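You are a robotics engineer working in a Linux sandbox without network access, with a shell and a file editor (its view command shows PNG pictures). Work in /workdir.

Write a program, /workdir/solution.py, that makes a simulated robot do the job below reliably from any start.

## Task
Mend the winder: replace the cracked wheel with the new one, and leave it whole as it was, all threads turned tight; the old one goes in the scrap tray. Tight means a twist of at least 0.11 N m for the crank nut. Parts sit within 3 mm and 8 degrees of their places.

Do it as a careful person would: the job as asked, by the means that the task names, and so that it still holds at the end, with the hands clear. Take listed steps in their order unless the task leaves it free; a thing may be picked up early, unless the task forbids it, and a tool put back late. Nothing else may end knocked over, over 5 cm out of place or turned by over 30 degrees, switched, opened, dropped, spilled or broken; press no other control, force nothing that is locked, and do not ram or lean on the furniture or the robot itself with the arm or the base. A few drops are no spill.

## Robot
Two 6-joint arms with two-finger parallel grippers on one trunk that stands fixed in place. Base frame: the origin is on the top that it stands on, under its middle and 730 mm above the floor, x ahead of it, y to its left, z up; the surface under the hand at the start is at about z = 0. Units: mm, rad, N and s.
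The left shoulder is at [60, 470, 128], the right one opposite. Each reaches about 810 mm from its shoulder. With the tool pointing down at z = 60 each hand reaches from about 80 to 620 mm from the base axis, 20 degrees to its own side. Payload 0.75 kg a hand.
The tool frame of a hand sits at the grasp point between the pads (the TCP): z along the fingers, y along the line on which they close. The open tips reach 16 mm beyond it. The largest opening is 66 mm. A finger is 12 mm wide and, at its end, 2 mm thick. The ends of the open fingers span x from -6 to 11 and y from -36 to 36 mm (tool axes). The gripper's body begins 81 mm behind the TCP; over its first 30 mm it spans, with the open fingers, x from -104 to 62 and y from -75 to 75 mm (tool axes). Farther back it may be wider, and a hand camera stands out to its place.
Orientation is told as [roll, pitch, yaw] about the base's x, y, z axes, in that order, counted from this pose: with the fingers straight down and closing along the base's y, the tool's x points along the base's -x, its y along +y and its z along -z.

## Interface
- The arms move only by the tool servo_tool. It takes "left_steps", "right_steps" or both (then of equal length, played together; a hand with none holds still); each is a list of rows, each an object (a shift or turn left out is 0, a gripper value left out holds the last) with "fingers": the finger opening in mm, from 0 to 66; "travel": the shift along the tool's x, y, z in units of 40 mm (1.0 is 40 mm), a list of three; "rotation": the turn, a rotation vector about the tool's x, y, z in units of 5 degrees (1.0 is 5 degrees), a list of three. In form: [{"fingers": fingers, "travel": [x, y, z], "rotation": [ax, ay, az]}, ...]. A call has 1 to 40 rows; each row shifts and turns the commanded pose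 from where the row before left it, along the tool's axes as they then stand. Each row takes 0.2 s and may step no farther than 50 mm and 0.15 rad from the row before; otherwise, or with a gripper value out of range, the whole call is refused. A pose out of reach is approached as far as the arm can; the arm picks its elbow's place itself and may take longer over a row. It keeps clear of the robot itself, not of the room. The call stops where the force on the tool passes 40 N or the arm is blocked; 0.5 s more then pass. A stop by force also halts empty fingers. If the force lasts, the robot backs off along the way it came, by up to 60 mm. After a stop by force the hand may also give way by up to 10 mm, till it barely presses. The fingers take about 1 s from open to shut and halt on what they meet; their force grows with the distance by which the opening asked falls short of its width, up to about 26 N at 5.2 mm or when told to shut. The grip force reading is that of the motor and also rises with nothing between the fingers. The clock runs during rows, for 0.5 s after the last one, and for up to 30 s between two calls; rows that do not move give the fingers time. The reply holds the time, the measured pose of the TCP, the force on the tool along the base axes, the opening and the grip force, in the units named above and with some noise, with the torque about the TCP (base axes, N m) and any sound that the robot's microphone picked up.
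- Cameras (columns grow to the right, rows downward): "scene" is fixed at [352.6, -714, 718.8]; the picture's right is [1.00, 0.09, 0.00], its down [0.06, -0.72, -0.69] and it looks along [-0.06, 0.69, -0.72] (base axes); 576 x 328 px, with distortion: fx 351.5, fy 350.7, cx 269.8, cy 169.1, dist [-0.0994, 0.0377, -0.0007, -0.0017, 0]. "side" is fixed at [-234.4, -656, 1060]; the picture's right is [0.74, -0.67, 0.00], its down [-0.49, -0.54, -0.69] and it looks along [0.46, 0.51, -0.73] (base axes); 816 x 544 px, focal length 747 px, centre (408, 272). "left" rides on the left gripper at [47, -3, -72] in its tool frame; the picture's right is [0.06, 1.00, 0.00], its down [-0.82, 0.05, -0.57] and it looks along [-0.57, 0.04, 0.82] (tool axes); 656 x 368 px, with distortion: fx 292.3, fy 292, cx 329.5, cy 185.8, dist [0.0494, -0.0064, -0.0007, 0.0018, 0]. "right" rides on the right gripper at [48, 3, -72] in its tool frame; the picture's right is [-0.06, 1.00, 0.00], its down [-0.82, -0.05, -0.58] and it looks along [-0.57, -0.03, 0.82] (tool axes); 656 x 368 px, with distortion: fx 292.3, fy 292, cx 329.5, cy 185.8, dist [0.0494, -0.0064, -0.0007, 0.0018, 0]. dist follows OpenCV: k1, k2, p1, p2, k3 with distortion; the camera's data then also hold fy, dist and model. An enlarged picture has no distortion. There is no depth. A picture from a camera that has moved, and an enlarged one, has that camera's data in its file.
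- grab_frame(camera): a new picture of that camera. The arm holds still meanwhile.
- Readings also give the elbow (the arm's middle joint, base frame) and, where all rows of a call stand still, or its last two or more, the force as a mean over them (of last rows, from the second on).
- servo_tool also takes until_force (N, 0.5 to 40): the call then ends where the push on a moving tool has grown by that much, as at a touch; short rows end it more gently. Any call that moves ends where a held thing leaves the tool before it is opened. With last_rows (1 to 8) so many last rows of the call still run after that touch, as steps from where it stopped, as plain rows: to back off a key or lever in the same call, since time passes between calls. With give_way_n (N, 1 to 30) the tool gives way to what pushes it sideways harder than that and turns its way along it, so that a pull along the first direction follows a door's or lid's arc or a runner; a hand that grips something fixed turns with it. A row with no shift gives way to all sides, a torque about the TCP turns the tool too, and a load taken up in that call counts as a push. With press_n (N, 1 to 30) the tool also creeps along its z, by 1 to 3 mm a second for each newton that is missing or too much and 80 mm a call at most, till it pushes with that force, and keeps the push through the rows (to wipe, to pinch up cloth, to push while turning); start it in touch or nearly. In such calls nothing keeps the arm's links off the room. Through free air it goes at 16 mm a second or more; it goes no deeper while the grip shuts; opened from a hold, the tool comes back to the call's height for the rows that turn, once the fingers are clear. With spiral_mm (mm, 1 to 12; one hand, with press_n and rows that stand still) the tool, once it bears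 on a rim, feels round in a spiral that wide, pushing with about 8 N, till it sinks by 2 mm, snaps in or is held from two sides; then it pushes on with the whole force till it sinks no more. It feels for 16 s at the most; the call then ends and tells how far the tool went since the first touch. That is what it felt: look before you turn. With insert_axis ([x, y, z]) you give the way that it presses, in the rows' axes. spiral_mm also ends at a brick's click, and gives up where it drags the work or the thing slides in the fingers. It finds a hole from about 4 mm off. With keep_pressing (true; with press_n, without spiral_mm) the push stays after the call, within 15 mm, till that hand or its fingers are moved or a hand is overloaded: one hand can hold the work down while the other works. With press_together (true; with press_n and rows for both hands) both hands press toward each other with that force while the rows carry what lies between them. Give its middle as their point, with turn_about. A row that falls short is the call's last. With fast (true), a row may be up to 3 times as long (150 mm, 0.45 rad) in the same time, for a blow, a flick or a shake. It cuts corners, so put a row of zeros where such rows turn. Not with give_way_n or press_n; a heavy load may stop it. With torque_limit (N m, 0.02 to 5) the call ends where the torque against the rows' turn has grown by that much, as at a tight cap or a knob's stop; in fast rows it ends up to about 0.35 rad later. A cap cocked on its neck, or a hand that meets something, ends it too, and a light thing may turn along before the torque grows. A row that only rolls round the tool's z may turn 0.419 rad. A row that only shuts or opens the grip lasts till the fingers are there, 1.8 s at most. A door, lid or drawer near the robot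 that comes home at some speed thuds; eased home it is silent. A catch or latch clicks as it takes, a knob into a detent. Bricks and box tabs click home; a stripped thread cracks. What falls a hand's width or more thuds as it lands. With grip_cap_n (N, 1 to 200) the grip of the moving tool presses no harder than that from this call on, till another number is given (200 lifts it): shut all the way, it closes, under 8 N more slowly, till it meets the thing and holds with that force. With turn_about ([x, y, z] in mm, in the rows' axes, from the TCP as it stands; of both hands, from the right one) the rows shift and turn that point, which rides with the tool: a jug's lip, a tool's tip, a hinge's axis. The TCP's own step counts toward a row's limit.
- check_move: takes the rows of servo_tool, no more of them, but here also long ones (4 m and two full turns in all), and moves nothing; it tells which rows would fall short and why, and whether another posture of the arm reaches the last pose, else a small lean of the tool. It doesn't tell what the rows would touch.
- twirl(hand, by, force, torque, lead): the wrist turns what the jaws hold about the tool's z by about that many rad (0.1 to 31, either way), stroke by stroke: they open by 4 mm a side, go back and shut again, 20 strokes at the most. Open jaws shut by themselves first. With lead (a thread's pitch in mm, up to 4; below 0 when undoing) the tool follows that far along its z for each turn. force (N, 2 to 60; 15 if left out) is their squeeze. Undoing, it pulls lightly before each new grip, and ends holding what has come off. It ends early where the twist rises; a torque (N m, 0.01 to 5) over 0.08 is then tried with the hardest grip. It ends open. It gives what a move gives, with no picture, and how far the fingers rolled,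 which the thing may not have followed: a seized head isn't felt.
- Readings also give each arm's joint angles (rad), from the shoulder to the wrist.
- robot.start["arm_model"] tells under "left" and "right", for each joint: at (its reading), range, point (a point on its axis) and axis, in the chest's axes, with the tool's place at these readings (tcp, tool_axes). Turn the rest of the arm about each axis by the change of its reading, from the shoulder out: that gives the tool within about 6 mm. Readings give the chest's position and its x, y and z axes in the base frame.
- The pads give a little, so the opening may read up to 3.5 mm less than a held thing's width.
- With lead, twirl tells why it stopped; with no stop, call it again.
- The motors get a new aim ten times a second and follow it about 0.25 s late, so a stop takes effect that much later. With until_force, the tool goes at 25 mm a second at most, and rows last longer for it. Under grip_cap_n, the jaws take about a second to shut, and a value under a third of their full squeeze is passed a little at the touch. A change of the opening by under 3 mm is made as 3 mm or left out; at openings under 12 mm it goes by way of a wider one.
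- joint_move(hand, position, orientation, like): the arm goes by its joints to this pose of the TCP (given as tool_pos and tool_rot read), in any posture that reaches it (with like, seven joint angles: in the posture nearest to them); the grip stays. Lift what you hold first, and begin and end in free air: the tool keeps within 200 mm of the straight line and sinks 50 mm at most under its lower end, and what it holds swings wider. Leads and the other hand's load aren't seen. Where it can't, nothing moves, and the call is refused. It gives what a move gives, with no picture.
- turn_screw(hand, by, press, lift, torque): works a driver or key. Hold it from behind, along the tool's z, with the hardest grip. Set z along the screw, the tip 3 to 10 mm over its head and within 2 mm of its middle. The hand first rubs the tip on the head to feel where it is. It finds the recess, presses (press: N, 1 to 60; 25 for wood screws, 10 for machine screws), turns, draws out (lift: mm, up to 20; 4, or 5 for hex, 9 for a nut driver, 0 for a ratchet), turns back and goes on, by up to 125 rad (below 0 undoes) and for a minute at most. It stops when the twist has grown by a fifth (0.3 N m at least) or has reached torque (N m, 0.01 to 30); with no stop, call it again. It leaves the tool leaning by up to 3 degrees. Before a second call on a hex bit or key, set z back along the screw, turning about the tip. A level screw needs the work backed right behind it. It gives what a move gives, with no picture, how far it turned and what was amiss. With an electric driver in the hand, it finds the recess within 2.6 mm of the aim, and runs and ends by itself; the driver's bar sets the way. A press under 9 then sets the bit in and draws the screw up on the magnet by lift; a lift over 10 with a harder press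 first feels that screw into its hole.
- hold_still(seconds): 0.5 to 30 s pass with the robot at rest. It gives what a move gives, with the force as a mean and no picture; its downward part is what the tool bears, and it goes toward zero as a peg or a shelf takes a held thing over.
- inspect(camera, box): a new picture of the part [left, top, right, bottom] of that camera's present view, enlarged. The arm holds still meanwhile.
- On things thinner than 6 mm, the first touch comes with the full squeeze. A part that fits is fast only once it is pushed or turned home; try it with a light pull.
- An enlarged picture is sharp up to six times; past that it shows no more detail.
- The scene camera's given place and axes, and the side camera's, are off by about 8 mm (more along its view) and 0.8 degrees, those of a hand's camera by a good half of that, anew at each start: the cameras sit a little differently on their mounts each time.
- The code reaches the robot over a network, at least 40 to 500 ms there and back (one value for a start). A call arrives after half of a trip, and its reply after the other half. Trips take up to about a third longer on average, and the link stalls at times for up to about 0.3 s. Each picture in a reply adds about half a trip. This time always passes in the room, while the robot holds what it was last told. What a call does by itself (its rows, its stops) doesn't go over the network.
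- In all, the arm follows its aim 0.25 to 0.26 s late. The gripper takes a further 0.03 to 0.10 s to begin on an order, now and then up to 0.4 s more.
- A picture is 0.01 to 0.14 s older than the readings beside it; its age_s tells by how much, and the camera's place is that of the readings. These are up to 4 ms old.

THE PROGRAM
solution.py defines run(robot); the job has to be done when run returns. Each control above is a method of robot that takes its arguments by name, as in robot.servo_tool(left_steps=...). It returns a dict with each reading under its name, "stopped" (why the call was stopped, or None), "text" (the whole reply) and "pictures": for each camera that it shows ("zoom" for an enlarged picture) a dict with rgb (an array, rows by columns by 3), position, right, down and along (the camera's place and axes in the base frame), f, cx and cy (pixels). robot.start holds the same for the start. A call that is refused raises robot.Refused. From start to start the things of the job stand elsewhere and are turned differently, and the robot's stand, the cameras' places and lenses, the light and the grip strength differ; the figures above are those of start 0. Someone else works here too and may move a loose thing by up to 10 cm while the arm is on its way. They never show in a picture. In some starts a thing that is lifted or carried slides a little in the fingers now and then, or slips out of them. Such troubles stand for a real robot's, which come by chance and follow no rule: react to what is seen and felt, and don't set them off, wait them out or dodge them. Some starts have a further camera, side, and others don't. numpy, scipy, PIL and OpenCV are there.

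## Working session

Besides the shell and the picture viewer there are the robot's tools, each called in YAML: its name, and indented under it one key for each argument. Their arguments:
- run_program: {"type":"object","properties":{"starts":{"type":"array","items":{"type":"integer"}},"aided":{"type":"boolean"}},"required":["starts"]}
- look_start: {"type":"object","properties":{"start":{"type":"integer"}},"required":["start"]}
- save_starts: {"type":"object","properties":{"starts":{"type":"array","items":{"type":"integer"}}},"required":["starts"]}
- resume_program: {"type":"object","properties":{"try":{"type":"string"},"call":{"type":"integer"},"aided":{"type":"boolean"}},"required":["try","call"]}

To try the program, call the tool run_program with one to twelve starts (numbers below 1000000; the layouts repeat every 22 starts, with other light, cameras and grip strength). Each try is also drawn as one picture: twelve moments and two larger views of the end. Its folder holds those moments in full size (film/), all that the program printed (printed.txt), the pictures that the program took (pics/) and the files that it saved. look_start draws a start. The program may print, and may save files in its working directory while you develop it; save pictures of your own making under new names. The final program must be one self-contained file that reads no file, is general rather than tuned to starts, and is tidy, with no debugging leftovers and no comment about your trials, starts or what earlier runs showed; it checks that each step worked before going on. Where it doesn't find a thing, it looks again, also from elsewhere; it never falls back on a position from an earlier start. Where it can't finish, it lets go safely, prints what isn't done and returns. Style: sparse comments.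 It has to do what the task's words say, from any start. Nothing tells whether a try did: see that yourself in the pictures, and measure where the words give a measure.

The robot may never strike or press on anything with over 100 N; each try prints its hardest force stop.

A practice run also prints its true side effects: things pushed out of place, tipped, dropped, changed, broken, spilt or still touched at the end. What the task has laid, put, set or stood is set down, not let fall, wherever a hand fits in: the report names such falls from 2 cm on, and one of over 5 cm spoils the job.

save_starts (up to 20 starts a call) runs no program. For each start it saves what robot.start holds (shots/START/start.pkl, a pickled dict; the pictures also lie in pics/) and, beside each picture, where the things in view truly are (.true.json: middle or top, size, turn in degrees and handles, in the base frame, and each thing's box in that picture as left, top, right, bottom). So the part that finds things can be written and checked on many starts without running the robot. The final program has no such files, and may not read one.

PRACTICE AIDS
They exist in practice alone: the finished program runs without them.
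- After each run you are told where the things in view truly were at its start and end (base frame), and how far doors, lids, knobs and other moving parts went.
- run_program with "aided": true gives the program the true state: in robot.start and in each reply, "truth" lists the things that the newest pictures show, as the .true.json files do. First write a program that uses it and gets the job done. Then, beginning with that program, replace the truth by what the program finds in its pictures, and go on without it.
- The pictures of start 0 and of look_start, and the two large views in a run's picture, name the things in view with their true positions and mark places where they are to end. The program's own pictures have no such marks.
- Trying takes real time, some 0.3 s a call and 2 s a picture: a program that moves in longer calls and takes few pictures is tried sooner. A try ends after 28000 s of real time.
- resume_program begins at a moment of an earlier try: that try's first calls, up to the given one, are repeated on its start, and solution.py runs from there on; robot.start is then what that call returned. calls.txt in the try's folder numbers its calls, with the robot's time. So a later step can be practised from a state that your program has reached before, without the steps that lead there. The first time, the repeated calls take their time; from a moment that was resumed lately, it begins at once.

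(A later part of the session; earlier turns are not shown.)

```bash
cd /workdir && cat src/a_geo.py src/b_models.py src/c_vision.py
```

```text
"""Replace the cracked wheel of the ball winder.

Every part is located by laying a 3-D model on the edges in a hand camera's picture.
Looks at the winder also calibrate the arms. Units: mm and rad; a pose is a 4 x 4 matrix.
"""
from collections import Counter
from dataclasses import dataclass

import cv2
import numpy as np
from scipy.optimize import linprog
from scipy.spatial.distance import cdist
from scipy.spatial.transform import Rotation


class Trouble(Exception):
    """A step did not work."""


# ---------------------------------------------------------------- geometry

EYE = np.eye(4)
DOWN = np.diag([-1.0, 1.0, -1.0])
QUARTER = np.pi / 2


def turn(vector):
    return cv2.Rodrigues(np.asarray(vector, float))[0]


def axis_angle(R):
    return Rotation.from_matrix(R).as_rotvec()


def pose(p=(0, 0, 0), R=EYE[:3, :3]):
    T = np.eye(4)
    T[:3, :3], T[:3, 3] = R, p
    return T


def flat(x=0, y=0, z=0, yaw=0):
    return pose((x, y, z), turn([0, 0, yaw]))


def inv(T):
    return pose(-T[:3, :3].T @ T[:3, 3], T[:3, :3].T)


def apply(T, points):
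    return np.asarray(points, float) @ T[:3, :3].T + T[:3, 3]


def twist(d):
    return pose(d[:3], turn(d[3:]))


def between(A, B):
    D = inv(A) @ B
    return np.r_[D[:3, 3], axis_angle(D[:3, :3])]


def raised(T, height):
    return flat(z=height) @ T


def heading(T):
    return np.arctan2(T[1, 0] - T[0, 1], T[0, 0] + T[1, 1])


def tilt(T):
    return np.arccos(np.clip(abs(T[2, 2]), 0, 1))


def wrap(angle, period=2 * np.pi):
    return (angle + period / 2) % period - period / 2


def spread(xy, z, tip, yaw):
    return np.diag(np.square([xy, xy, z, tip, tip, yaw]))


def grid(*lines):
    return np.stack(np.meshgrid(*lines), -1).reshape(-1, len(lines))


def unit(v):
    return v / (np.linalg.norm(v, axis=-1, keepdims=True) + 1e-12)


# ---------------------------------------------------------------- models of the things

# A tone is log(R/G), log(B/G) and the log of the brightness relative to the table.
PALETTE = {
    "table": (0, 0, 0), "board": (-0.4, 0, -0.8), "plate": (0.4, -0.3, -0.7),
    "red": (0.9, -0.08, -0.8), "yellow": (0.14, -0.48, -0.2), "wood": (0.18, -0.33, -0.15),
    "brass": (0.25, -0.95, -0.4), "dark": (0, 0, -1.3), "white": (0, 0, 0.1),
    "drum": (0.04, -0.08, -0.2), "blue": (-0.35, 0.35, -0.8),
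}
COLOUR = {name: i for i, name in enumerate(PALETTE)}
TONES = np.array(list(PALETTE.values()), np.float32)
FAR, NEAR = -1, 1
BOARD_TOP, TRAY_FLOOR, HANDLE = 8, 12, 49.5
WHEEL_SEAT, CRANK_SEAT, BOSS_TOP, NUT_SEAT, THREAD_END, STUD_TOP = 30, 58, 68, 69, 75, 80


def ring(radius, count, x=0, y=0):
    angle = (np.arange(count) + 0.5) * 2 * np.pi / count
    outward = np.c_[np.cos(angle), np.sin(angle)]
    return outward * radius + [x, y], outward


def rectangle(half_width, y0, y1, counts, margin):
    corners = np.array([[-half_width, y0], [half_width, y0], [half_width, y1], [-half_width, y1]], float)
    points, outward = [], []
    for i in range(4):
        a, b = corners[i], corners[(i + 1) % 4]
        t = unit(b - a)
        points.append(np.linspace(a + margin * t, b - margin * t, counts[i % 2]))
        outward.append(np.tile([t[1], -t[0]], (counts[i % 2], 1)))
    return np.vstack(points), np.vstack(outward)


def edge_rows(points, outward, tangent, inside, outside=None, side=0, weight=1.0):
    rows = np.zeros((len(points), 13))
    rows[:, :3], rows[:, 3:6], rows[:, 6:9] = points, outward, tangent
    rows[:, 9:] = COLOUR[inside], COLOUR.get(outside, -1), side, weight
    return rows


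class Model:
    """Solids that tell what hides what, and the edges that are sought in pictures."""

    def __init__(self):
        self.solids, self.lines, self.rods = [], [], []

    def box(self, low, high, colour, at=EYE, is_round=False):
        low, high = np.array(low, float), np.array(high, float)
        self.solids.append((at @ pose((low + high) / 2), (high - low) / 2, is_round, COLOUR[colour]))

    def cylinder(self, radius, z0, z1, colour, at=EYE):
        self.box([-radius, -radius, z0], [radius, radius, z1], colour, at, True)

    def outline(self, shape, z, inside, outside=None, side=0, weight=1.0, at=EYE):
        points, outward = shape
        outward = np.c_[outward, np.zeros(len(points))] @ at[:3, :3].T
        points = apply(at, np.c_[points, np.full(len(points), z)])
        self.lines.append(edge_rows(points, outward, np.cross(at[:3, 2], outward), inside, outside, side, weight))

    def rod(self, r0, r1, z0, z1, colour, count, at=EYE):
        self.rods.append((r0, r1, z0, z1, colour, count, at))

    def corners(self):
        return np.vstack([apply(at, grid([-1, 1], [-1, 1], [-1, 1]) * half) for at, half, _, _ in self.solids])

    def distance(self, points):
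        gaps = []
        for at, half, is_round, _ in self.solids:
            p = np.abs(apply(inv(at), points))
            if is_round:
                p = np.c_[np.hypot(p[:, 0], p[:, 1]), np.zeros(len(p)), p[:, 2]]
            gaps.append(np.linalg.norm(np.maximum(p - half, 0), axis=1))
        return np.min(gaps, 0)

    def edges(self, eye):
        rows = list(self.lines)
        for r0, r1, z0, z1, colour, count, at in self.rods:
            x, y, z = apply(inv(at), eye)
            cosine = (r0 + (r1 - r0) * (z - z0) / (z1 - z0)) / (np.hypot(x, y) + 1e-9)
            for sign in (1, -1):
                angle = np.arctan2(y, x) + sign * np.arccos(np.clip(cosine, -1, 1))
                out = np.array([np.cos(angle), np.sin(angle), 0])
                a, b = apply(at, [out * r0 + [0, 0, z0], out * r1 + [0, 0, z1]])
                rows.append(edge_rows(np.linspace(a, b, count), at[:3, :3] @ out, unit(b - a), colour,
                                      weight=float(abs(cosine) < 0.7)))
        return np.vstack(rows)


def board_model():
    """The parts board, and the space that the leaflet behind it may take up."""
    m = Model()
    m.box([-110, -440, 0], [110, 340, 8], "board")
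    m.box([0, -300, 0], [3, 215, 330], "white", pose((130, 0, 0), turn([0, 0.63, 0])))
    return m


def winder_model(wheel=None):
    """The origin is on the table under the axle; the spindle stands toward -y."""
    m = Model()
    m.box([-65, -175, 12], [65, 75, 25], "plate")
    plate = rectangle(65, -175, 75, (26, 50), 4)
    m.outline(plate, 25, "plate", side=FAR)
    m.outline(plate, 13.8, "plate", side=NEAR, weight=0.3)
    for x in (-53.1, 53.1):
        for y in (-163, 63.1):
            m.outline(ring(3.85, 12, x, y), 27.2, "white", "plate")
    drum = pose((0, -91.6, 0))
    m.cylinder(36, 26, 44.4, "drum", drum)
    m.cylinder(15, 44, 76, "drum", drum)
    m.outline(ring(36, 60), 44.4, "drum", side=FAR, at=drum)
    spindle = pose((0, -101.9, 81.2), turn([0.52, 0, 0]))
    m.cylinder(41.8, -3, 1, "red", spindle)
    m.cylinder(19, 0, 89, "red", spindle)
    m.outline(ring(41.8, 60), -1, "red", at=spindle)
    m.rod(20.7, 17.05, 11, 84, "red", 14, spindle)
    m.cylinder(3.5, 26, STUD_TOP, "drum")
    m.cylinder(5, 26, 150, "drum", pose((38, -157, 0)))
    if wheel:
        wheel_model(wheel, m, flat(z=WHEEL_SEAT))
    else:
        m.cylinder(16, 26, WHEEL_SEAT, "white")
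        m.outline(ring(16, 48), WHEEL_SEAT, "white", "plate", side=FAR)
        m.outline(ring(16, 48), WHEEL_SEAT, "white", "plate", side=NEAR, weight=0.3)
        m.outline(ring(2.1, 16), STUD_TOP, "white", "plate")
    return m


def wheel_model(colour, m=None, at=EYE):
    m = m or Model()
    m.cylinder(55, 0.5, 10.5, "dark", at)
    m.cylinder(51.1, 0, 12, colour, at)
    m.cylinder(20, 12, 28, colour, at)
    m.box([-9, -9, 28], [9, 9, 38], colour, at)
    m.outline(ring(51.1, 96), 12, colour, "dark", at=at)
    m.outline(ring(55, 64), 10.2, "dark", side=FAR, weight=0.3, at=at)
    if at is EYE:
        m.outline(ring(4.2, 24), 38, colour, colour)
    return m


def crank_model():
    """The origin is under the middle of the square hole; the handle stands toward +y."""
    m = Model()
    for x0, y0, x1, y1 in ((-16, -17, 16, -9.5), (-16, 9.5, 16, 60), (-16, -10, -9.5, 10), (9.5, -10, 16, 10)):
        m.box([x0, y0, 0], [x1, y1, 10], "wood")
    points, outward = rectangle(9.5, -9.5, 9.5, (10, 10), 1.5)
    for shape in (rectangle(16, -17, 60, (14, 30), 2), (points, -outward)):
        m.outline(shape, 9.7, "wood", side=FAR)
        m.outline(shape, 0.3, "wood", side=NEAR)
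    handle = pose((0, HANDLE, 0))
    m.cylinder(8.6, 10, 52, "plate", handle)
    m.rod(8.6, 8.6, 18, 42, "plate", 10, handle)
    return m


def nut_model():
    m = Model()
    m.cylinder(12.3, 0, 14, "brass")
    m.outline(ring(12.05, 64), 14, "brass", "brass")
    m.outline(ring(4.0, 32), 14, "brass", "brass")
    return m


def tray_model():
    m = Model()
    m.box([-79, -79, 0], [79, 79, TRAY_FLOOR - BOARD_TOP], "blue")
    for side in range(4):
        m.box([76, -79, 0], [79, 79, 29], "blue", flat(yaw=side * QUARTER))
    return m


def finger_model(gap):
    m = Model()
    for sign in (1, -1):
        for a, b, outward, count in (((6.5, 0, 16), (-0.2, 0, 16), (0, -1, 0), 10),
                                     ((8.47, 2.28, 14.2), (13.85, 15.29, -14), (1, 0, 0), 20),
                                     ((-2.32, 0.15, 14.2), (-12.38, 2.89, -14), (0, -1, 0), 20)):
            a, b = (np.add([a, b], [0, gap / 2, 0])) * [1, sign, 1]
            m.lines.append(edge_rows(np.linspace(a, b, count), np.multiply(outward, [1, sign, 1]),
                                     unit(b - a), "dark", "table"))
    return m


FINGER_OUTLINE = np.array([(8.1, 0, 16), (8.1, 1.5, 16), (14.8, 17.6, -19), (15.5, 110, -19),
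                           (-40, 110, -60), (-29, 7, -60), (-1.7, 0, 16)])


def hand_points(gap):
    finger = np.array([(-2, 1, 15), (7, 1, 15), (-8, 2, 0), (11, 9, 0), (-14, 3, -19), (15, 18, -19),
                       (-28, 8, -55), (20, 35, -55)]) + [0, gap / 2, 0]
    body = grid(np.linspace(-104, 62, 9), np.linspace(-75, 75, 8), [-81, -111])
    return np.vstack([finger, finger * [1, -1, 1], body, grid([40, 68], [-22, 0, 22], [-62])])


# ---------------------------------------------------------------- vision

def tone(rgb):
    level = np.log(rgb + 8)
    return np.stack([level[..., 0] - level[..., 1], level[..., 2] - level[..., 1], level.mean(-1)], -1)


class View:
    def __init__(self, picture):
        self.rgb = cv2.GaussianBlur(picture["rgb"].astype(np.float32), (0, 0), 0.7)
        self.size = np.array(self.rgb.shape[1::-1])
        axes = np.array([picture["right"], picture["down"], picture["along"]]).T
        self.told = pose(picture["position"], Rotation.from_matrix(axes).as_matrix())
        self.focal = np.array([picture["f"], picture.get("fy", picture["f"])])
        self.centre = np.array([picture["cx"], picture["cy"]]) - 0.5
        self.dist = np.array(picture.get("dist", np.zeros(5)), float)
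        self.clear = np.ones(self.rgb.shape[:2], np.float32)
        self.tones = tone(cv2.GaussianBlur(self.rgb, (0, 0), 0.8))
        self.tones[..., 2] -= np.percentile(self.tones[..., 2], 92)

    def project(self, points):
        n = points[..., :2] / np.maximum(points[..., 2:], 1e-3)
        if self.dist.any():
            k1, k2, p1, p2 = self.dist[:4]
            x, y = n[..., 0], n[..., 1]
            r = np.minimum(x * x + y * y, 3)
            gain = 1 + k1 * r + k2 * r * r
            n = np.stack([x * gain + 2 * p1 * x * y + p2 * (r + 2 * x * x),
                          y * gain + p1 * (r + 2 * y * y) + 2 * p2 * x * y], -1)
        return n * self.focal + self.centre

    def rays(self, pixels):
        rays = np.c_[(pixels - self.centre) / self.focal, np.ones(len(pixels))]
        for _ in range(5 if self.dist.any() else 0):
            rays[:, :2] += (pixels - self.project(rays)) / self.focal
        return rays

    def hide(self, corners):
        points = np.vstack([np.linspace(a, b, 8) for a, b in zip(corners, np.roll(corners, -1, 0))])
        cover = np.zeros(self.clear.shape, np.uint8)
        cv2.fillPoly(cover, [np.clip(self.project(points), -9999, 9999).round().astype(np.int32)], 1)
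        self.clear *= 1 - cv2.dilate(cover, np.ones((11, 11)))

    def hide_fingers(self, mount, gap):
        for sign in (1, -1):
            self.hide(apply(inv(mount), (FINGER_OUTLINE + [0, gap / 2, 0]) * [1, sign, 1]))

    def from_above(self, at, half_size, step):
        """The tones on the x-y plane of `at` (camera frame), and where that plane is seen."""
        line = np.arange(-round(half_size / step), round(half_size / step) + 1) * step
        points = apply(at, np.stack([*np.meshgrid(line, line), np.zeros((len(line),) * 2)], -1))
        pixels = np.clip(self.project(points), -99, 9999)
        return sample(self.tones, pixels), sample(self.clear, pixels) * (points[..., 2] > 10), line


def sample(image, pixels):
    pixels = pixels.astype(np.float32)
    return cv2.remap(image, pixels[..., 0], pixels[..., 1], cv2.INTER_LINEAR)


def likeness(tones, colour):
    """How well the hue matches, from 0 to 1."""
    hue = np.array(PALETTE[colour][:2], np.float32)
    size = np.linalg.norm(hue)
    if size < 0.1:
        return np.exp(-np.square(tones[..., :2] / 0.16).sum(-1) / 2)
    along = tones[..., :2] @ hue / size
    across = tones[..., 0] * hue[1] / size - tones[..., 1] * hue[0] / size
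    return np.clip(along / size * 3 - 1, 0, 1) * np.exp(-np.square(across / (0.06 + 0.16 * size)) / 2)


def cast(scene, rays):
    """Depth and colour of what each ray meets; a scene is a list of (model, pose in the camera)."""
    depth, colour = np.full(len(rays), np.inf), np.full(len(rays), COLOUR["table"])
    for model, T in scene:
        for at, half, is_round, paint in model.solids:
            M = inv(T @ at)
            eye, d = M[:3, 3], rays @ M[:3, :3].T
            d[np.abs(d) < 1e-9] = 1e-9
            a, b = (-half - eye) / d, (half - eye) / d
            enter, leave = np.minimum(a, b).max(1), np.maximum(a, b).min(1)
            if is_round:
                A, B = np.square(d[:, :2]).sum(1), d[:, :2] @ eye[:2]
                root = np.sqrt(np.maximum(B * B - A * (eye[:2] @ eye[:2] - half[0] ** 2), 0))
                enter, leave = np.maximum(enter, (-B - root) / A), np.minimum(leave, (root - B) / A)
            hit = (enter < leave) & (enter > 0) & (enter < depth)
            depth[hit], colour[hit] = enter[hit], paint
    return depth, colour


def surface(scene, points):
    """The height of what lies uppermost at each (x, y); here the scene's poses are in the base frame."""
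    far = 1e6
    to_eye = inv(pose((0, 0, far), DOWN))
    rays = apply(to_eye, np.c_[points, np.zeros(len(points))]) / far
    return np.maximum(far - cast([(model, to_eye @ T) for model, T in scene], rays)[0], 0)


def visible_edges(view, model, T, others):
    rows = model.edges(inv(T)[:3, 3])
    points, outward = apply(T, rows[:, :3]), rows[:, 3:6] @ T[:3, :3].T
    pixels = view.project(points)
    tangent = unit(view.project(points + 0.1 * rows[:, 6:9] @ T[:3, :3].T) - pixels)
    normal = tangent[:, ::-1] * [1, -1]
    normal *= np.sign(((view.project(points + 0.1 * outward) - pixels) * normal).sum(1))[:, None]
    keep = (points[:, 2] > 20) & (pixels > 5).all(1) & (pixels < view.size - 6).all(1)
    keep &= (rows[:, 11] * (outward * points).sum(1) <= 0) & (rows[:, 12] > 0)
    pixels = np.clip(pixels, 0, view.size)
    keep &= sample(view.clear, pixels[None])[0] > 0.5
    scene = [(model, T), *others]
    probe = max(3, 1.0 * view.focal[0] / np.median(points[:, 2]))
    inner_depth, _ = cast(scene, view.rays(pixels - probe * normal))
    outer_depth, behind = cast(scene, view.rays(pixels + probe * normal))
    keep &= np.minimum(inner_depth, outer_depth) > points[:, 2] * (1 - 4 * probe / view.focal[0]) - 3
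    step = TONES[np.where(rows[:, 10] < 0, behind, rows[:, 10]).astype(int)] - TONES[rows[:, 9].astype(int)]
    contrast = step * [1, 1, 0.12]
    strength = (contrast * step).sum(1)
    shiny = rows[:, 9] == rows[:, 10]
    keep &= shiny | (strength > 0.015)
    return rows[keep], pixels[keep], normal[keep], contrast[keep] / (strength[keep, None] + 1e-9)


def seek_edges(view, pixels, normal, contrast, reach):
    """How far along each normal the expected step in tone (any step, if none is given) lies."""
    offsets = np.arange(-reach - 3, reach + 3.01, 0.5)
    line = pixels[:, None] + offsets[None, :, None] * normal[:, None]
    sideways = (normal[:, ::-1] * [1, -1])[:, None]
    profile = sum(sample(view.rgb, line + k * sideways) for k in (-1.2, 0, 1.2)) / 3
    tones = tone(profile)
    step = (tones[:, 9:-3] + tones[:, 10:-2] - tones[:, 2:-10] - tones[:, 3:-9]) / 2
    rise = np.where(contrast.any(1, keepdims=True), (step * contrast[:, None]).sum(-1),
                    np.linalg.norm(step * [2.5, 2.5, 2], axis=-1))
    offsets = offsets[6:-6]
    peak = np.zeros(rise.shape, bool)
    peak[:, 1:-1] = (rise[:, 1:-1] >= rise[:, :-2]) & (rise[:, 1:-1] >= rise[:, 2:])
    score = peak * np.minimum(rise, 1) * (1 - 0.5 * (offsets / reach) ** 2)
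    i, j = np.arange(len(pixels)), score.argmax(1)
    ramp = profile[i[:, None], j[:, None] + np.arange(13)]
    first = ramp[:, :2].mean(1, keepdims=True)
    change = ramp[:, -2:].mean(1, keepdims=True) - first
    part = np.clip(((ramp - first) * change).sum(-1) / (np.square(change).sum(-1) + 1e-6), 0, 1)
    return offsets[j] + np.clip((0.5 - part).sum(1) / 2, -1.5, 1.5), (score[i, j] > 0) & (rise[i, j] > 0.25)


@dataclass
class Fit:
    pose: np.ndarray
    cov: np.ndarray
    count: int = 0
    share: float = 0.0


def fit_edges(view, model, expected, cov, others=(), start=None, reach=5):
    """The model's pose in the camera that best suits both its edges and what was expected."""
    T = expected if start is None else start
    reach = max(reach * view.focal[0] / np.linalg.norm(T[:3, 3]), 8)
    prior = np.linalg.inv(cov)
    nudges = [(twist(axis * h), h) for axis, h in zip(np.eye(6), [1e-2] * 3 + [1e-4] * 3)]
    for span in [r for r in (40, 28, 20, 12, 8, 5) if r <= reach] + [3.5, 3]:
        rows, pixels, normal, contrast = visible_edges(view, model, T, others)
        if len(rows) < 12:
            return Fit(expected, cov)
        offset, found = seek_edges(view, pixels, normal, contrast, span)
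        goal = pixels + offset[:, None] * normal

        def misses(at):
            return ((goal - view.project(apply(at, rows[:, :3]))) * normal).sum(1)

        for i in range(4):
            miss = misses(T)
            slope = np.stack([(miss - misses(T @ nudge)) / h for nudge, h in nudges], 1)
            scale = max(span / (2 + i), 0.8)
            weight = found * rows[:, 12] / (1 + (miss / scale) ** 2) ** 2 / (1.5 * scale) ** 2
            information = slope.T @ (slope * weight[:, None]) + prior
            T = T @ twist(np.linalg.solve(information, slope.T @ (weight * miss) - prior @ between(expected, T)))
    good = found & (np.abs(miss) < 1.3 + view.focal[0] / 1500)
    return Fit(T, np.linalg.inv(information), int(good.sum()), float(np.average(good, weights=rows[:, 12])))


def best_fit(view, model, expected, cov, others, reach, starts=()):
    """Fit from the expected pose; unless that is plainly right, from other starts as well."""
    fits = []
    for start in [*starts, expected] + [expected @ flat(*xy) for xy in ring(0.8 * reach, 5)[0]]:
        fits.append(fit_edges(view, model, expected, cov, others, start, reach))
        if fits[-1].share > 0.85:
            break
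    return max(fits, key=lambda fit: fit.count * fit.share)


def match_patterns(views, patterns, centre, half_size, yaws, step=2.5, count=3):
    """The best places (x, y, yaw) for flat patterns of tone, seen in (view, camera pose) pairs."""
    scores = 0
    for view, camera in views:
        for height, size, feature, shape in patterns:
            tones, seen, line = view.from_above(inv(camera) @ flat(*centre, height), half_size + size, step)
            image = (feature(tones) * seen).astype(np.float32)
            n = round(size / step)
            x, y = np.meshgrid(*[np.arange(-n, n + 1) * step] * 2)
            layers = []
            for yaw in yaws:
                kernel = shape(x * np.cos(yaw) + y * np.sin(yaw), y * np.cos(yaw) - x * np.sin(yaw)).astype(np.float32)
                kernel /= np.where(kernel < 0, max(-kernel[kernel < 0].sum(), 1), kernel[kernel > 0].sum())
                layers.append(cv2.filter2D(image, -1, kernel))
            middle, m = len(line) // 2, int(half_size / step)
            scores = scores + np.array(layers)[:, middle - m:middle + m + 1, middle - m:middle + m + 1]
    line = np.arange(-m, m + 1) * step
    places = []
    for _ in range(count):
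        k, i, j = np.unravel_index(scores.argmax(), scores.shape)
        places.append((scores[k, i, j], centre[0] + line[j], centre[1] + line[i], yaws[k]))
        scores[:, max(i - 8, 0):i + 9, max(j - 8, 0):j + 9] = -9
    return places


def disc(inner, outer, gap=3):
    return lambda x, y: 1.0 * (np.hypot(x, y) < inner) - (abs(np.hypot(x, y) - (inner + gap + outer) / 2)
                                                         < (outer - inner - gap) / 2)


def slab(half_width, y0, y1, border):
    def shape(x, y):
        beyond = np.maximum(abs(x) - half_width, np.maximum(y0 - y, y - y1))
        return 1.0 * (beyond < 0) - ((beyond > 3) & (beyond < border))
    return shape


def rim(inner, outer):
    return lambda x, y: 1.0 * (abs(np.hypot(x, y) - (inner + outer) / 2) < (outer - inner) / 2) - (
        abs(np.hypot(x, y) - inner + 8) < 5)


def hue_of(*colours):
    return lambda tones: np.max([likeness(tones, colour) for colour in colours], 0)


def blueness(tones):
    return likeness(tones, "blue") - np.maximum(hue_of("board", "plate")(tones), brightness(tones)) / 2


def off_board(tones):
    return -likeness(tones, "board")


def darkness(tones):
    return np.clip(-tones[..., 2], 0, 1.5)


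def brightness(tones):
    return likeness(tones, "white") * np.clip(1 + tones[..., 2], 0, 1)


def zoom_box(lens, points, margin=14):
    pixels = lens.project(points)
    low, high = pixels.min(0) - margin, pixels.max(0) + margin
    half = np.maximum((high - low) / 2, [90, 50])
    half = np.minimum(np.maximum(half, half[::-1] * [1.2, 0.56]), lens.size / 2)
    middle = np.clip((low + high) / 2, half, lens.size - half)
    return np.r_[middle - half, middle + half].round()


def boss_yaw(view, wheel):
    """How far the square boss is turned in the wheel's frame (camera pose), and how clear that is."""
    step = 0.15
    tones, seen, line = view.from_above(wheel @ flat(z=37.7), 14, step)
    image = cv2.GaussianBlur(tones[..., 2], (0, 0), 1.2)
    gx, gy = cv2.Scharr(image, -1, 1, 0) * seen, cv2.Scharr(image, -1, 0, 1) * seen
    yaws = np.radians(np.arange(0, 360))
    out = np.c_[np.cos(yaws), np.sin(yaws)]
    sides = []
    for half in np.arange(8, 10.1, 0.25):
        points = half * out[:, None] + np.linspace(-7, 7, 29)[None, :, None] * (out[:, ::-1] * [-1, 1])[:, None]
        pixels = (points - line[0]) / step
        sides.append(np.abs(np.median(sample(gx, pixels) * out[:, :1] + sample(gy, pixels) * out[:, 1:], 1)))
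    score = np.sqrt(np.max(sides, 0)).reshape(4, 90).sum(0)
    score = score + np.roll(score, 1) + np.roll(score, -1)
    return wrap(yaws[score.argmax()], np.pi / 2), score.max() / (np.median(score) + 1e-9)
```

```bash
cd /workdir && cat src/d_arm.py src/e_world.py
```

```text
# ---------------------------------------------------------------- arms

JOINTS = [0, 1, 3, 4, 5, 6]
TOOL_LENGTH = 200
EASY_REACH = 560
TRUNK_SLOPE = 0.27
LEAST_STEP = 0.0012
# Calibration of an arm: joint offsets, sag of the joints, shift of the base, pose of the camera's mount.
CALIBRATION_SPREAD = np.r_[[0.015] * 3, [0.04] * 3, [0.008] * 6, [3.0] * 3, [0.3] * 3, [0.007] * 3]


def tool_pose(position, yaw, lean=(0, 0)):
    """The tool pointing down; `lean` is how far its back end tips toward x and y."""
    return pose(position, turn([-lean[1], lean[0], 0]) @ turn([0, 0, yaw]) @ DOWN)


def on_grid(T):
    """The robot keeps its commanded place to a tenth of a millimetre."""
    return pose(T[:3, 3].round(1), T[:3, :3])


class Arm:
    def __init__(self, robot, name):
        self.robot, self.name = robot, name
        start = robot.start
        model = start["arm_model"][name]
        chest = pose(start["chest position"], np.array(start["chest axes"]).T)
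        self.home = np.array(model["at"])[JOINTS]
        self.limits = np.array(model["range"])[JOINTS]
        self.pivots = apply(chest, np.array(model["point"])[JOINTS])
        self.axes = unit(np.array(model["axis"])[JOINTS] @ chest[:3, :3].T)
        self.home_tool = chest @ pose(model["tcp"], Rotation.from_matrix(np.array(model["tool_axes"]).T).as_matrix())
        self.shoulder = self.pivots[1]
        self.side = np.sign(self.shoulder[1])
        self.calibration = np.zeros(len(CALIBRATION_SPREAD))
        # A joint trails its command by an offset, plus or minus its play.
        self.lag = np.array([[0, -0.016, -0.013, 0, 0, 0], [0.005, 0.0125, 0.0055, 0.0045, 0.005, 0.006]]).T
        self.lag_cov = np.tile(np.diag([0.004, 0.0015]) ** 2, (6, 1, 1))
        self.held, self.grip = None, EYE
        self.read(start)
        self.lens = View(start["pictures"][name])
        self.mount = inv(self.told) @ self.lens.told
        self.lose_command()

    def chain(self, q):
        """The tool's pose as the robot would read it, and its Jacobian."""
        T, axes, pivots = EYE, [], []
        for axis, pivot, angle in zip(self.axes, self.pivots, q - self.home):
            axes.append(T[:3, :3] @ axis)
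            pivots.append(apply(T, pivot))
            R = turn(axis * angle)
            T = T @ pose(pivot - R @ pivot, R)
        T = T @ self.home_tool
        return T, np.vstack([np.cross(axes, T[:3, 3] - np.array(pivots)).T, np.array(axes).T])

    def tool(self, q=None, calibration=None):
        """The tool's true pose."""
        q = self.q if q is None else q
        c = self.calibration if calibration is None else calibration
        return pose(c[12:15]) @ self.chain(q + c[:6] + c[6:12] * self.chain(q)[1][2] / 300)[0]

    def camera_mount(self, calibration=None):
        return twist((self.calibration if calibration is None else calibration)[15:]) @ self.mount

    def camera(self, calibration=None):
        return self.tool(calibration=calibration) @ self.camera_mount(calibration)

    def solve(self, goal, q, forward):
        scale = np.r_[1, 1, 1, 200, 200, 200]
        for _ in range(40):
            T = forward(q)
            error = np.r_[goal[:3, 3] - T[:3, 3], axis_angle(goal[:3, :3] @ T[:3, :3].T)] * scale
            if np.abs(error).max() < 0.02:
                break
            slope = self.chain(q)[1] * scale[:, None]
            step = np.linalg.solve(slope.T @ slope + 4 * np.eye(6), slope.T @ error)
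            q = np.clip(q + step * min(1, 0.3 / np.abs(step).max()), *self.limits.T)
        return q, np.abs(error).max()

    def read(self, reply):
        self.reply = reply
        told = pose(reply[self.name + "_tool_pos"],
                    Rotation.from_euler("xyz", reply[self.name + "_tool_rot"]).as_matrix() @ DOWN)
        self.told = told
        self.q = self.solve(told, np.array(reply[self.name + "_joint angles"])[JOINTS], lambda q: self.chain(q)[0])[0]
        self.gap = reply[self.name + "_finger_gap"]

    def at_ease(self):
        """The command that just holds the arm where it is."""
        return self.chain(self.q + self.lag[:, 0])[0]

    def lose_command(self):
        """After a call that was cut short, the commanded pose can only be guessed."""
        self.command = self.at_ease()
        self.lag_cov[:, 0, 0] += self.lag[:, 1] ** 2
        self.in_step = False

    def regain_command(self):
        if self.in_step:
            return
        self.command = on_grid(self.at_ease())
        angles = Rotation.from_matrix(self.command[:3, :3] @ DOWN).as_euler("xyz")
        self.read(self.robot.joint_move(hand=self.name, position=self.command[:3, 3].tolist(),
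                                        orientation=angles.tolist(), like=self.reply[self.name + "_joint angles"]))
        self.lag[:, 0] = [0, -0.016, -0.013, 0, 0, 0]
        self.lag_cov[:, 0, 0] = 0.004 ** 2
        self.in_step = True

    def servo(self, rows):
        reply = self.robot.servo_tool(**{self.name + "_steps": rows})
        self.read(reply)
        cut_short = bool(reply["stopped"]) or "out of reach" in reply["text"]
        if cut_short:
            self.lose_command()
        if self.held and not self.holds(self.held):
            raise Trouble(f"the {self.held.name} slipped out of the fingers")
        if cut_short:
            raise Trouble(f"the {self.name} arm was stopped: {reply['stopped'] or 'out of reach'}")

    def holds(self, thing):
        return self.gap > thing.width - 8 and "left the tool" not in (self.reply["stopped"] or "")

    def push(self):
        """How hard the hand is being pushed up."""
        return self.reply[self.name + "_force"][2]

    def twist_felt(self):
        """The torque against a clockwise roll, the wrist's friction included."""
        return -np.dot(self.reply[self.name + "_torque"], self.told[:3, 2])

    def row(self, step):
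        self.command = on_grid(self.command @ twist(step))
        return {"travel": (step[:3] / 40).tolist(), "rotation": (np.degrees(step[3:]) / 5).tolist()}

    def rows_to(self, target):
        origin, change = self.command, between(self.command, target)
        count = int(max(np.linalg.norm(change[:3]) / 48, np.linalg.norm(change[3:]) / 0.145)) + 1
        return [self.row(between(self.command, on_grid(origin @ twist(change * (i + 1) / count))))
                for i in range(count)]

    def follow(self, path, learn=True, urge=0):
        """Take the joints along the path, leading each one by its lag."""
        rows, mark, way = [], self.q.copy(), np.zeros(6)
        for q in path:
            moved = np.abs(q - mark) > LEAST_STEP
            way[moved], mark[moved] = np.sign(q - mark)[moved], q[moved]
            rows += self.rows_to(self.chain(q + self.lag[:, 0] + way * (self.lag[:, 1] + urge))[0])
        rows.append({})
        before = self.q
        for i in range(0, len(rows), 40):
            self.servo(rows[i:i + 40])
        self.lag_cov[:, 0, 0] += 0.0007 ** 2 + (0.004 * np.linalg.norm((self.q - before)[:3])) ** 2
        for j in np.nonzero(learn * (way * (self.q - before) > 0.002))[0]:
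            h = np.array([1, way[j]])
            gain = self.lag_cov[j] @ h / (h @ self.lag_cov[j] @ h + 0.003 ** 2)
            self.lag[j] += gain * np.clip((path[-1] - self.q + way * urge)[j], -0.015, 0.015)
            self.lag_cov[j] -= np.outer(gain, h @ self.lag_cov[j])

    def unpack(self, T):
        """Position, yaw and lean, with the yaw in the range that this wrist covers."""
        back = -T[:3, 2]
        lean = unit(back[:2]) * np.arccos(np.clip(back[2], -1, 1))
        yaw = heading(pose(R=turn([lean[1], -lean[0], 0]) @ T[:3, :3] @ DOWN))
        middle = self.bearing(T)
        return np.r_[T[:3, 3], middle + wrap(yaw - middle), lean]

    def bearing(self, T):
        """The tool's yaw at this place when the wrist is not rolled."""
        return np.arctan2(*(T[1::-1, 3] - self.shoulder[1::-1]))

    def way(self, start, goal, pace):
        here, there = self.unpack(start), self.unpack(goal)
        change = there - here
        count = int(max(np.linalg.norm(change[:3]) / pace, np.linalg.norm(change[3:]) / 0.11)) + 1
        return [tool_pose(p[:3], p[3], p[4:]) for p in np.linspace(here, there, count + 1)[1:]]

    def path(self, goals, pace):
        q, path = self.q, []
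        for start, goal in zip([self.tool(), *goals], goals):
            for T in self.way(start, goal, pace):
                q, error = self.solve(T, q, self.tool)
                if error > 3:
                    raise Trouble(f"the {self.name} hand cannot reach {T[:3, 3].round()}")
                path.append(q)
        return path

    def glide(self, *goals, pace=20, learn=True):
        self.regain_command()
        self.follow(self.path(goals, pace), learn)

    def trim(self, error, point):
        """The joint steps that undo a small error; the sticky shoulder stays if the wrist can make up for it."""
        slope = self.chain(self.q)[1]
        slope[:3] += np.cross(slope[3:].T, self.tool()[:3, :3] @ point).T
        scale = np.r_[1, 1, 1, 20, 20, 20]
        step = np.linalg.lstsq(slope * scale[:, None] * [1, 0, 1, 1, 1, 1], error * scale, rcond=1e-9)[0]
        return step if np.linalg.norm((error - slope @ step)[3:]) < 0.018 else np.linalg.solve(slope, error)

    def settle(self, goal, across=0.8, upright=1.5, point=(0, 0, 12)):
        """Move until a point of the tool is within these distances of where the goal puts it."""
        self.regain_command()
        stuck = np.zeros(6)
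        for tries_left in range(8, -1, -1):
            here, before = self.tool(), self.q
            error = np.r_[apply(goal, point) - apply(here, point), axis_angle(goal[:3, :3] @ here[:3, :3].T)]
            aligned = np.linalg.norm(error[3:]) < 0.03
            slack = 0 if tries_left else 3
            if aligned and np.hypot(*error[:2]) < across + slack and abs(error[2]) < upright + slack:
                say('settled in', 8 - tries_left, error[:3].round(1), (error[3:] * 1e3).round())  # dev
                return
            if not aligned or np.linalg.norm(error[:3]) > 7:
                self.glide(goal, pace=8)
                continue
            step = self.trim(error, point)
            stuck *= stuck * step > 0
            self.follow([before + step], urge=0.003 * np.abs(stuck))
            stuck = (stuck + np.sign(step)) * (np.abs(step) > LEAST_STEP) * (np.abs(self.q - before) < 0.0015)
        raise Trouble(f"the {self.name} hand does not get to its place")

    def eased(self, T):
        """The pose, moved off the trunk and leaned toward the shoulder as far as is needed to reach it."""
        T = flat(x=self.crowding(T)) @ T
        point = self.unpack(T)
        toward = unit(self.shoulder[:2] - point[:2])
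        while self.stretch(T) > EASY_REACH + 15 and np.linalg.norm(point[4:]) < 0.9:
            point[4:] += 0.02 * toward
            T = tool_pose(point[:3], point[3], point[4:])
        return T

    def stretch(self, T):
        return np.linalg.norm(apply(T, [0, 0, -TOOL_LENGTH]) - self.shoulder)

    def crowding(self, T):
        """How far the wrist lies behind the line that keeps the arm off the trunk."""
        x, y, _ = apply(T, [0, 0, -TOOL_LENGTH]) - self.shoulder
        return max(-TRUNK_SLOPE * y * self.side - x, 0)

    def strain(self, T):
        """Zero where the arm takes this pose with ease."""
        return (max(self.stretch(T) - EASY_REACH, 0) + 2 * self.crowding(T)
                + 200 * max(abs(self.unpack(T)[3] - self.bearing(T)) - 2.85, 0))

    def fingers(self, opening):
        """The lead on the joints is taken back first, or the arm would creep on."""
        self.servo(self.rows_to(self.at_ease()) + [{"fingers": float(opening)}, {}])

    def rolled(self):
        """How far the wrist is turned from its middle, anticlockwise as seen from above."""
        return self.q[5] * np.sign(-self.axes[5] @ self.home_tool[:3, 2])

    def roll(self, angle, rise=0.0, opening=None):
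        self.regain_command()
        count = int(abs(angle) / 0.41) + 1
        rises = np.diff(np.linspace(0, rise, count + 1).round(1))
        rows = [self.row(-np.array([0, 0, up, 0, 0, angle / count])) for up in rises]
        self.servo(([{"fingers": opening}] if opening else []) + rows + [{}])

    def picture(self, box=None):
        if box is None:
            reply = self.robot.grab_frame(camera=self.name)
        else:
            reply = self.robot.inspect(camera=self.name, box=[int(v) for v in box])
        if self.name + "_tool_pos" in reply:
            self.read(reply)
        view = View(reply["pictures"][self.name if box is None else "zoom"])
        view.hide_fingers(self.camera_mount(), self.gap)
        return view

    def close_up(self, points):
        return self.picture(zoom_box(self.lens, apply(inv(self.camera()), points)))

    def fit_fingers(self):
        view = self.picture((120, 50, 540, 286))
        view.clear[:] = 1
        expected = inv(view.told) @ self.told
        fits = [fit_edges(view, finger_model(self.gap), expected, spread(6, 6, 0.003, 0.003),
                          start=expected @ flat(x, y), reach=6) for x in (-8, 0, 8) for y in (-6, 0, 6)]
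        report('mount', max(fits, key=lambda fit: fit.count))  # dev
        return max(fits, key=lambda fit: fit.count)

    def find_mount(self):
        """Measure where the camera sits on the hand by the outline of the fingers, against a light ground if need be."""
        fits = [self.fit_fingers()]
        for shift in ((-15, 50 * self.side, 0), (-15, -90 * self.side, 0)):
            if fits[-1].share < 0.75:
                self.glide(self.eased(flat(*shift) @ self.tool()))
                fits.append(self.fit_fingers())
        best = max(fits, key=lambda fit: fit.count)
        if best.share < 0.5:
            raise Trouble(f"the {self.name} camera does not make out its fingers")
        self.mount = inv(best.pose)


# ---------------------------------------------------------------- what is known

class Thing:
    """`patterns` find it in a wide view; a part is gripped over `width`, with the fingertips at `pinch`."""

    def __init__(self, name, model, patterns=(), yaws=(0.0,), width=0, pinch=(0, 0, 0), seat=0):
        self.name, self.model, self.patterns, self.yaws = name, model, patterns, yaws
        self.width, self.pinch, self.seat = width, pinch, seat
        self.pose = None
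        points = grid(*[np.arange(-60, 61, 5.0)] * 2)
        points = np.c_[points, np.zeros(len(points))]
        self.sole = points[model.distance(points) < 0.6]

    def hold(self, yaw, lean=0.0):
        """The tool's pose in the part's frame; it leans about the line on which the fingers close."""
        return flat(*self.pinch, yaw) @ pose(R=DOWN @ turn([0, lean, 0])) @ flat(-2 * (self.width > 30), 0, -16)

    def corners(self):
        return apply(self.pose, self.model.corners())


class World:
    """A Kalman filter over the poses of the things and the calibration of the arms."""

    def __init__(self, arms, things):
        self.arms, self.things = arms, things
        sizes = [len(CALIBRATION_SPREAD)] * len(arms) + [6] * len(things)
        self.slot = {item: slice(end - size, end) for item, size, end in zip(arms + things, sizes, np.cumsum(sizes))}
        self.cov = np.zeros((sum(sizes), sum(sizes)))
        self.last_posture = {arm: arm.q for arm in arms}
        for arm in arms:
            self.loosen(arm, np.diag(CALIBRATION_SPREAD ** 2))

    def loosen(self, item, cov):
        slot = self.slot[item]
        self.cov[slot, slot][:len(cov), :len(cov)] += cov

    def put(self, thing, T, cov):
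        thing.pose = T
        self.cov[self.slot[thing], :] = self.cov[:, self.slot[thing]] = 0
        self.loosen(thing, cov)

    def placed(self, without=None):
        return [(thing.model, thing.pose) for thing in self.things if thing.pose is not None and thing is not without]

    def scene(self, arm, without=None):
        to_camera = inv(arm.camera())
        held = [] if arm.held in (None, without) else [(arm.held.model, arm.tool() @ arm.grip)]
        return [(model, to_camera @ T) for model, T in self.placed(without) + held]

    def room(self, points, without=None):
        return np.min([model.distance(apply(inv(T), points)) for model, T in self.placed(without)], 0)

    def resting(self, thing, x, y, yaw):
        """The pose in which a part would lie here: on the lowest plane over what is under it."""
        points = apply(flat(x, y, 0, yaw), thing.sole)[:, :2]
        middle = points.mean(0)
        a, b, c = linprog([0, 0, 1], -np.c_[points - middle, np.ones(len(points))],
                          -surface(self.placed(thing), points), bounds=[(-0.6, 0.6)] * 2 + [(0, None)]).x
        return pose((x, y, c + np.dot([a, b], [x, y] - middle)), turn(np.arctan([b, -a, 0])) @ turn([0, 0, yaw]))

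    def expect(self, arm, thing):
        """The thing's pose in the camera, and how that changes with the filter's state."""
        moved = np.linalg.norm(arm.q - self.last_posture[arm])
        self.last_posture[arm] = arm.q
        self.loosen(arm, np.eye(6) * (0.003 * min(moved, 0.7)) ** 2)
        expected = inv(arm.camera()) @ thing.pose
        slope = np.zeros((6, len(self.cov)))
        slope[:, self.slot[thing]] = np.eye(6)
        for i, nudge in enumerate(np.diag(CALIBRATION_SPREAD * 1e-3)):
            nudged = inv(arm.camera(arm.calibration + nudge)) @ thing.pose
            slope[:, self.slot[arm].start + i] = between(expected, nudged) / nudge[i]
        return expected, slope, slope @ self.cov @ slope.T + spread(0.1, 0.1, 0.0005, 0.0005)

    def correct(self, arm, thing, fit):
        for last in (False, True):
            expected, slope, cov = self.expect(arm, thing)
            gain = self.cov @ slope.T @ np.linalg.inv(cov)
            change = gain @ between(expected, fit.pose)
            for each in self.arms:
                each.calibration = each.calibration + change[self.slot[each]]
            for each in self.things:
                if each.pose is not None:
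                    each.pose = each.pose @ twist(change[self.slot[each]])
            if last:
                self.cov -= gain @ (cov - fit.cov) @ gain.T

    def observe(self, arm, view, thing, reach=5, least=0.55, places=()):
        """Fit the thing in the picture, and learn from a good fit."""
        expected, _, cov = self.expect(arm, thing)
        starts = [inv(arm.camera()) @ place for place in places]
        fit = best_fit(view, thing.model, expected, cov, self.scene(arm, thing), reach, starts)
        report(thing.name, fit)  # dev
        if fit.share < least or fit.count < 20:
            return False
        self.correct(arm, thing, fit)
        say('   ', thing.name, p6(thing.pose), '| tool', p6(arm.tool()))  # dev
        return True

    def observe_held(self, arm, view, cov, reach, least=0.55):
        expected = inv(arm.camera_mount()) @ arm.grip
        fit = best_fit(view, arm.held.model, expected, cov, self.scene(arm, arm.held), reach)
        report('held ' + arm.held.name, fit)  # dev
        if fit.share < least or fit.count < 20:
            return False
        arm.grip = arm.camera_mount() @ fit.pose
        say('    grip', p6(inv(arm.grip)))  # dev
        return True
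```

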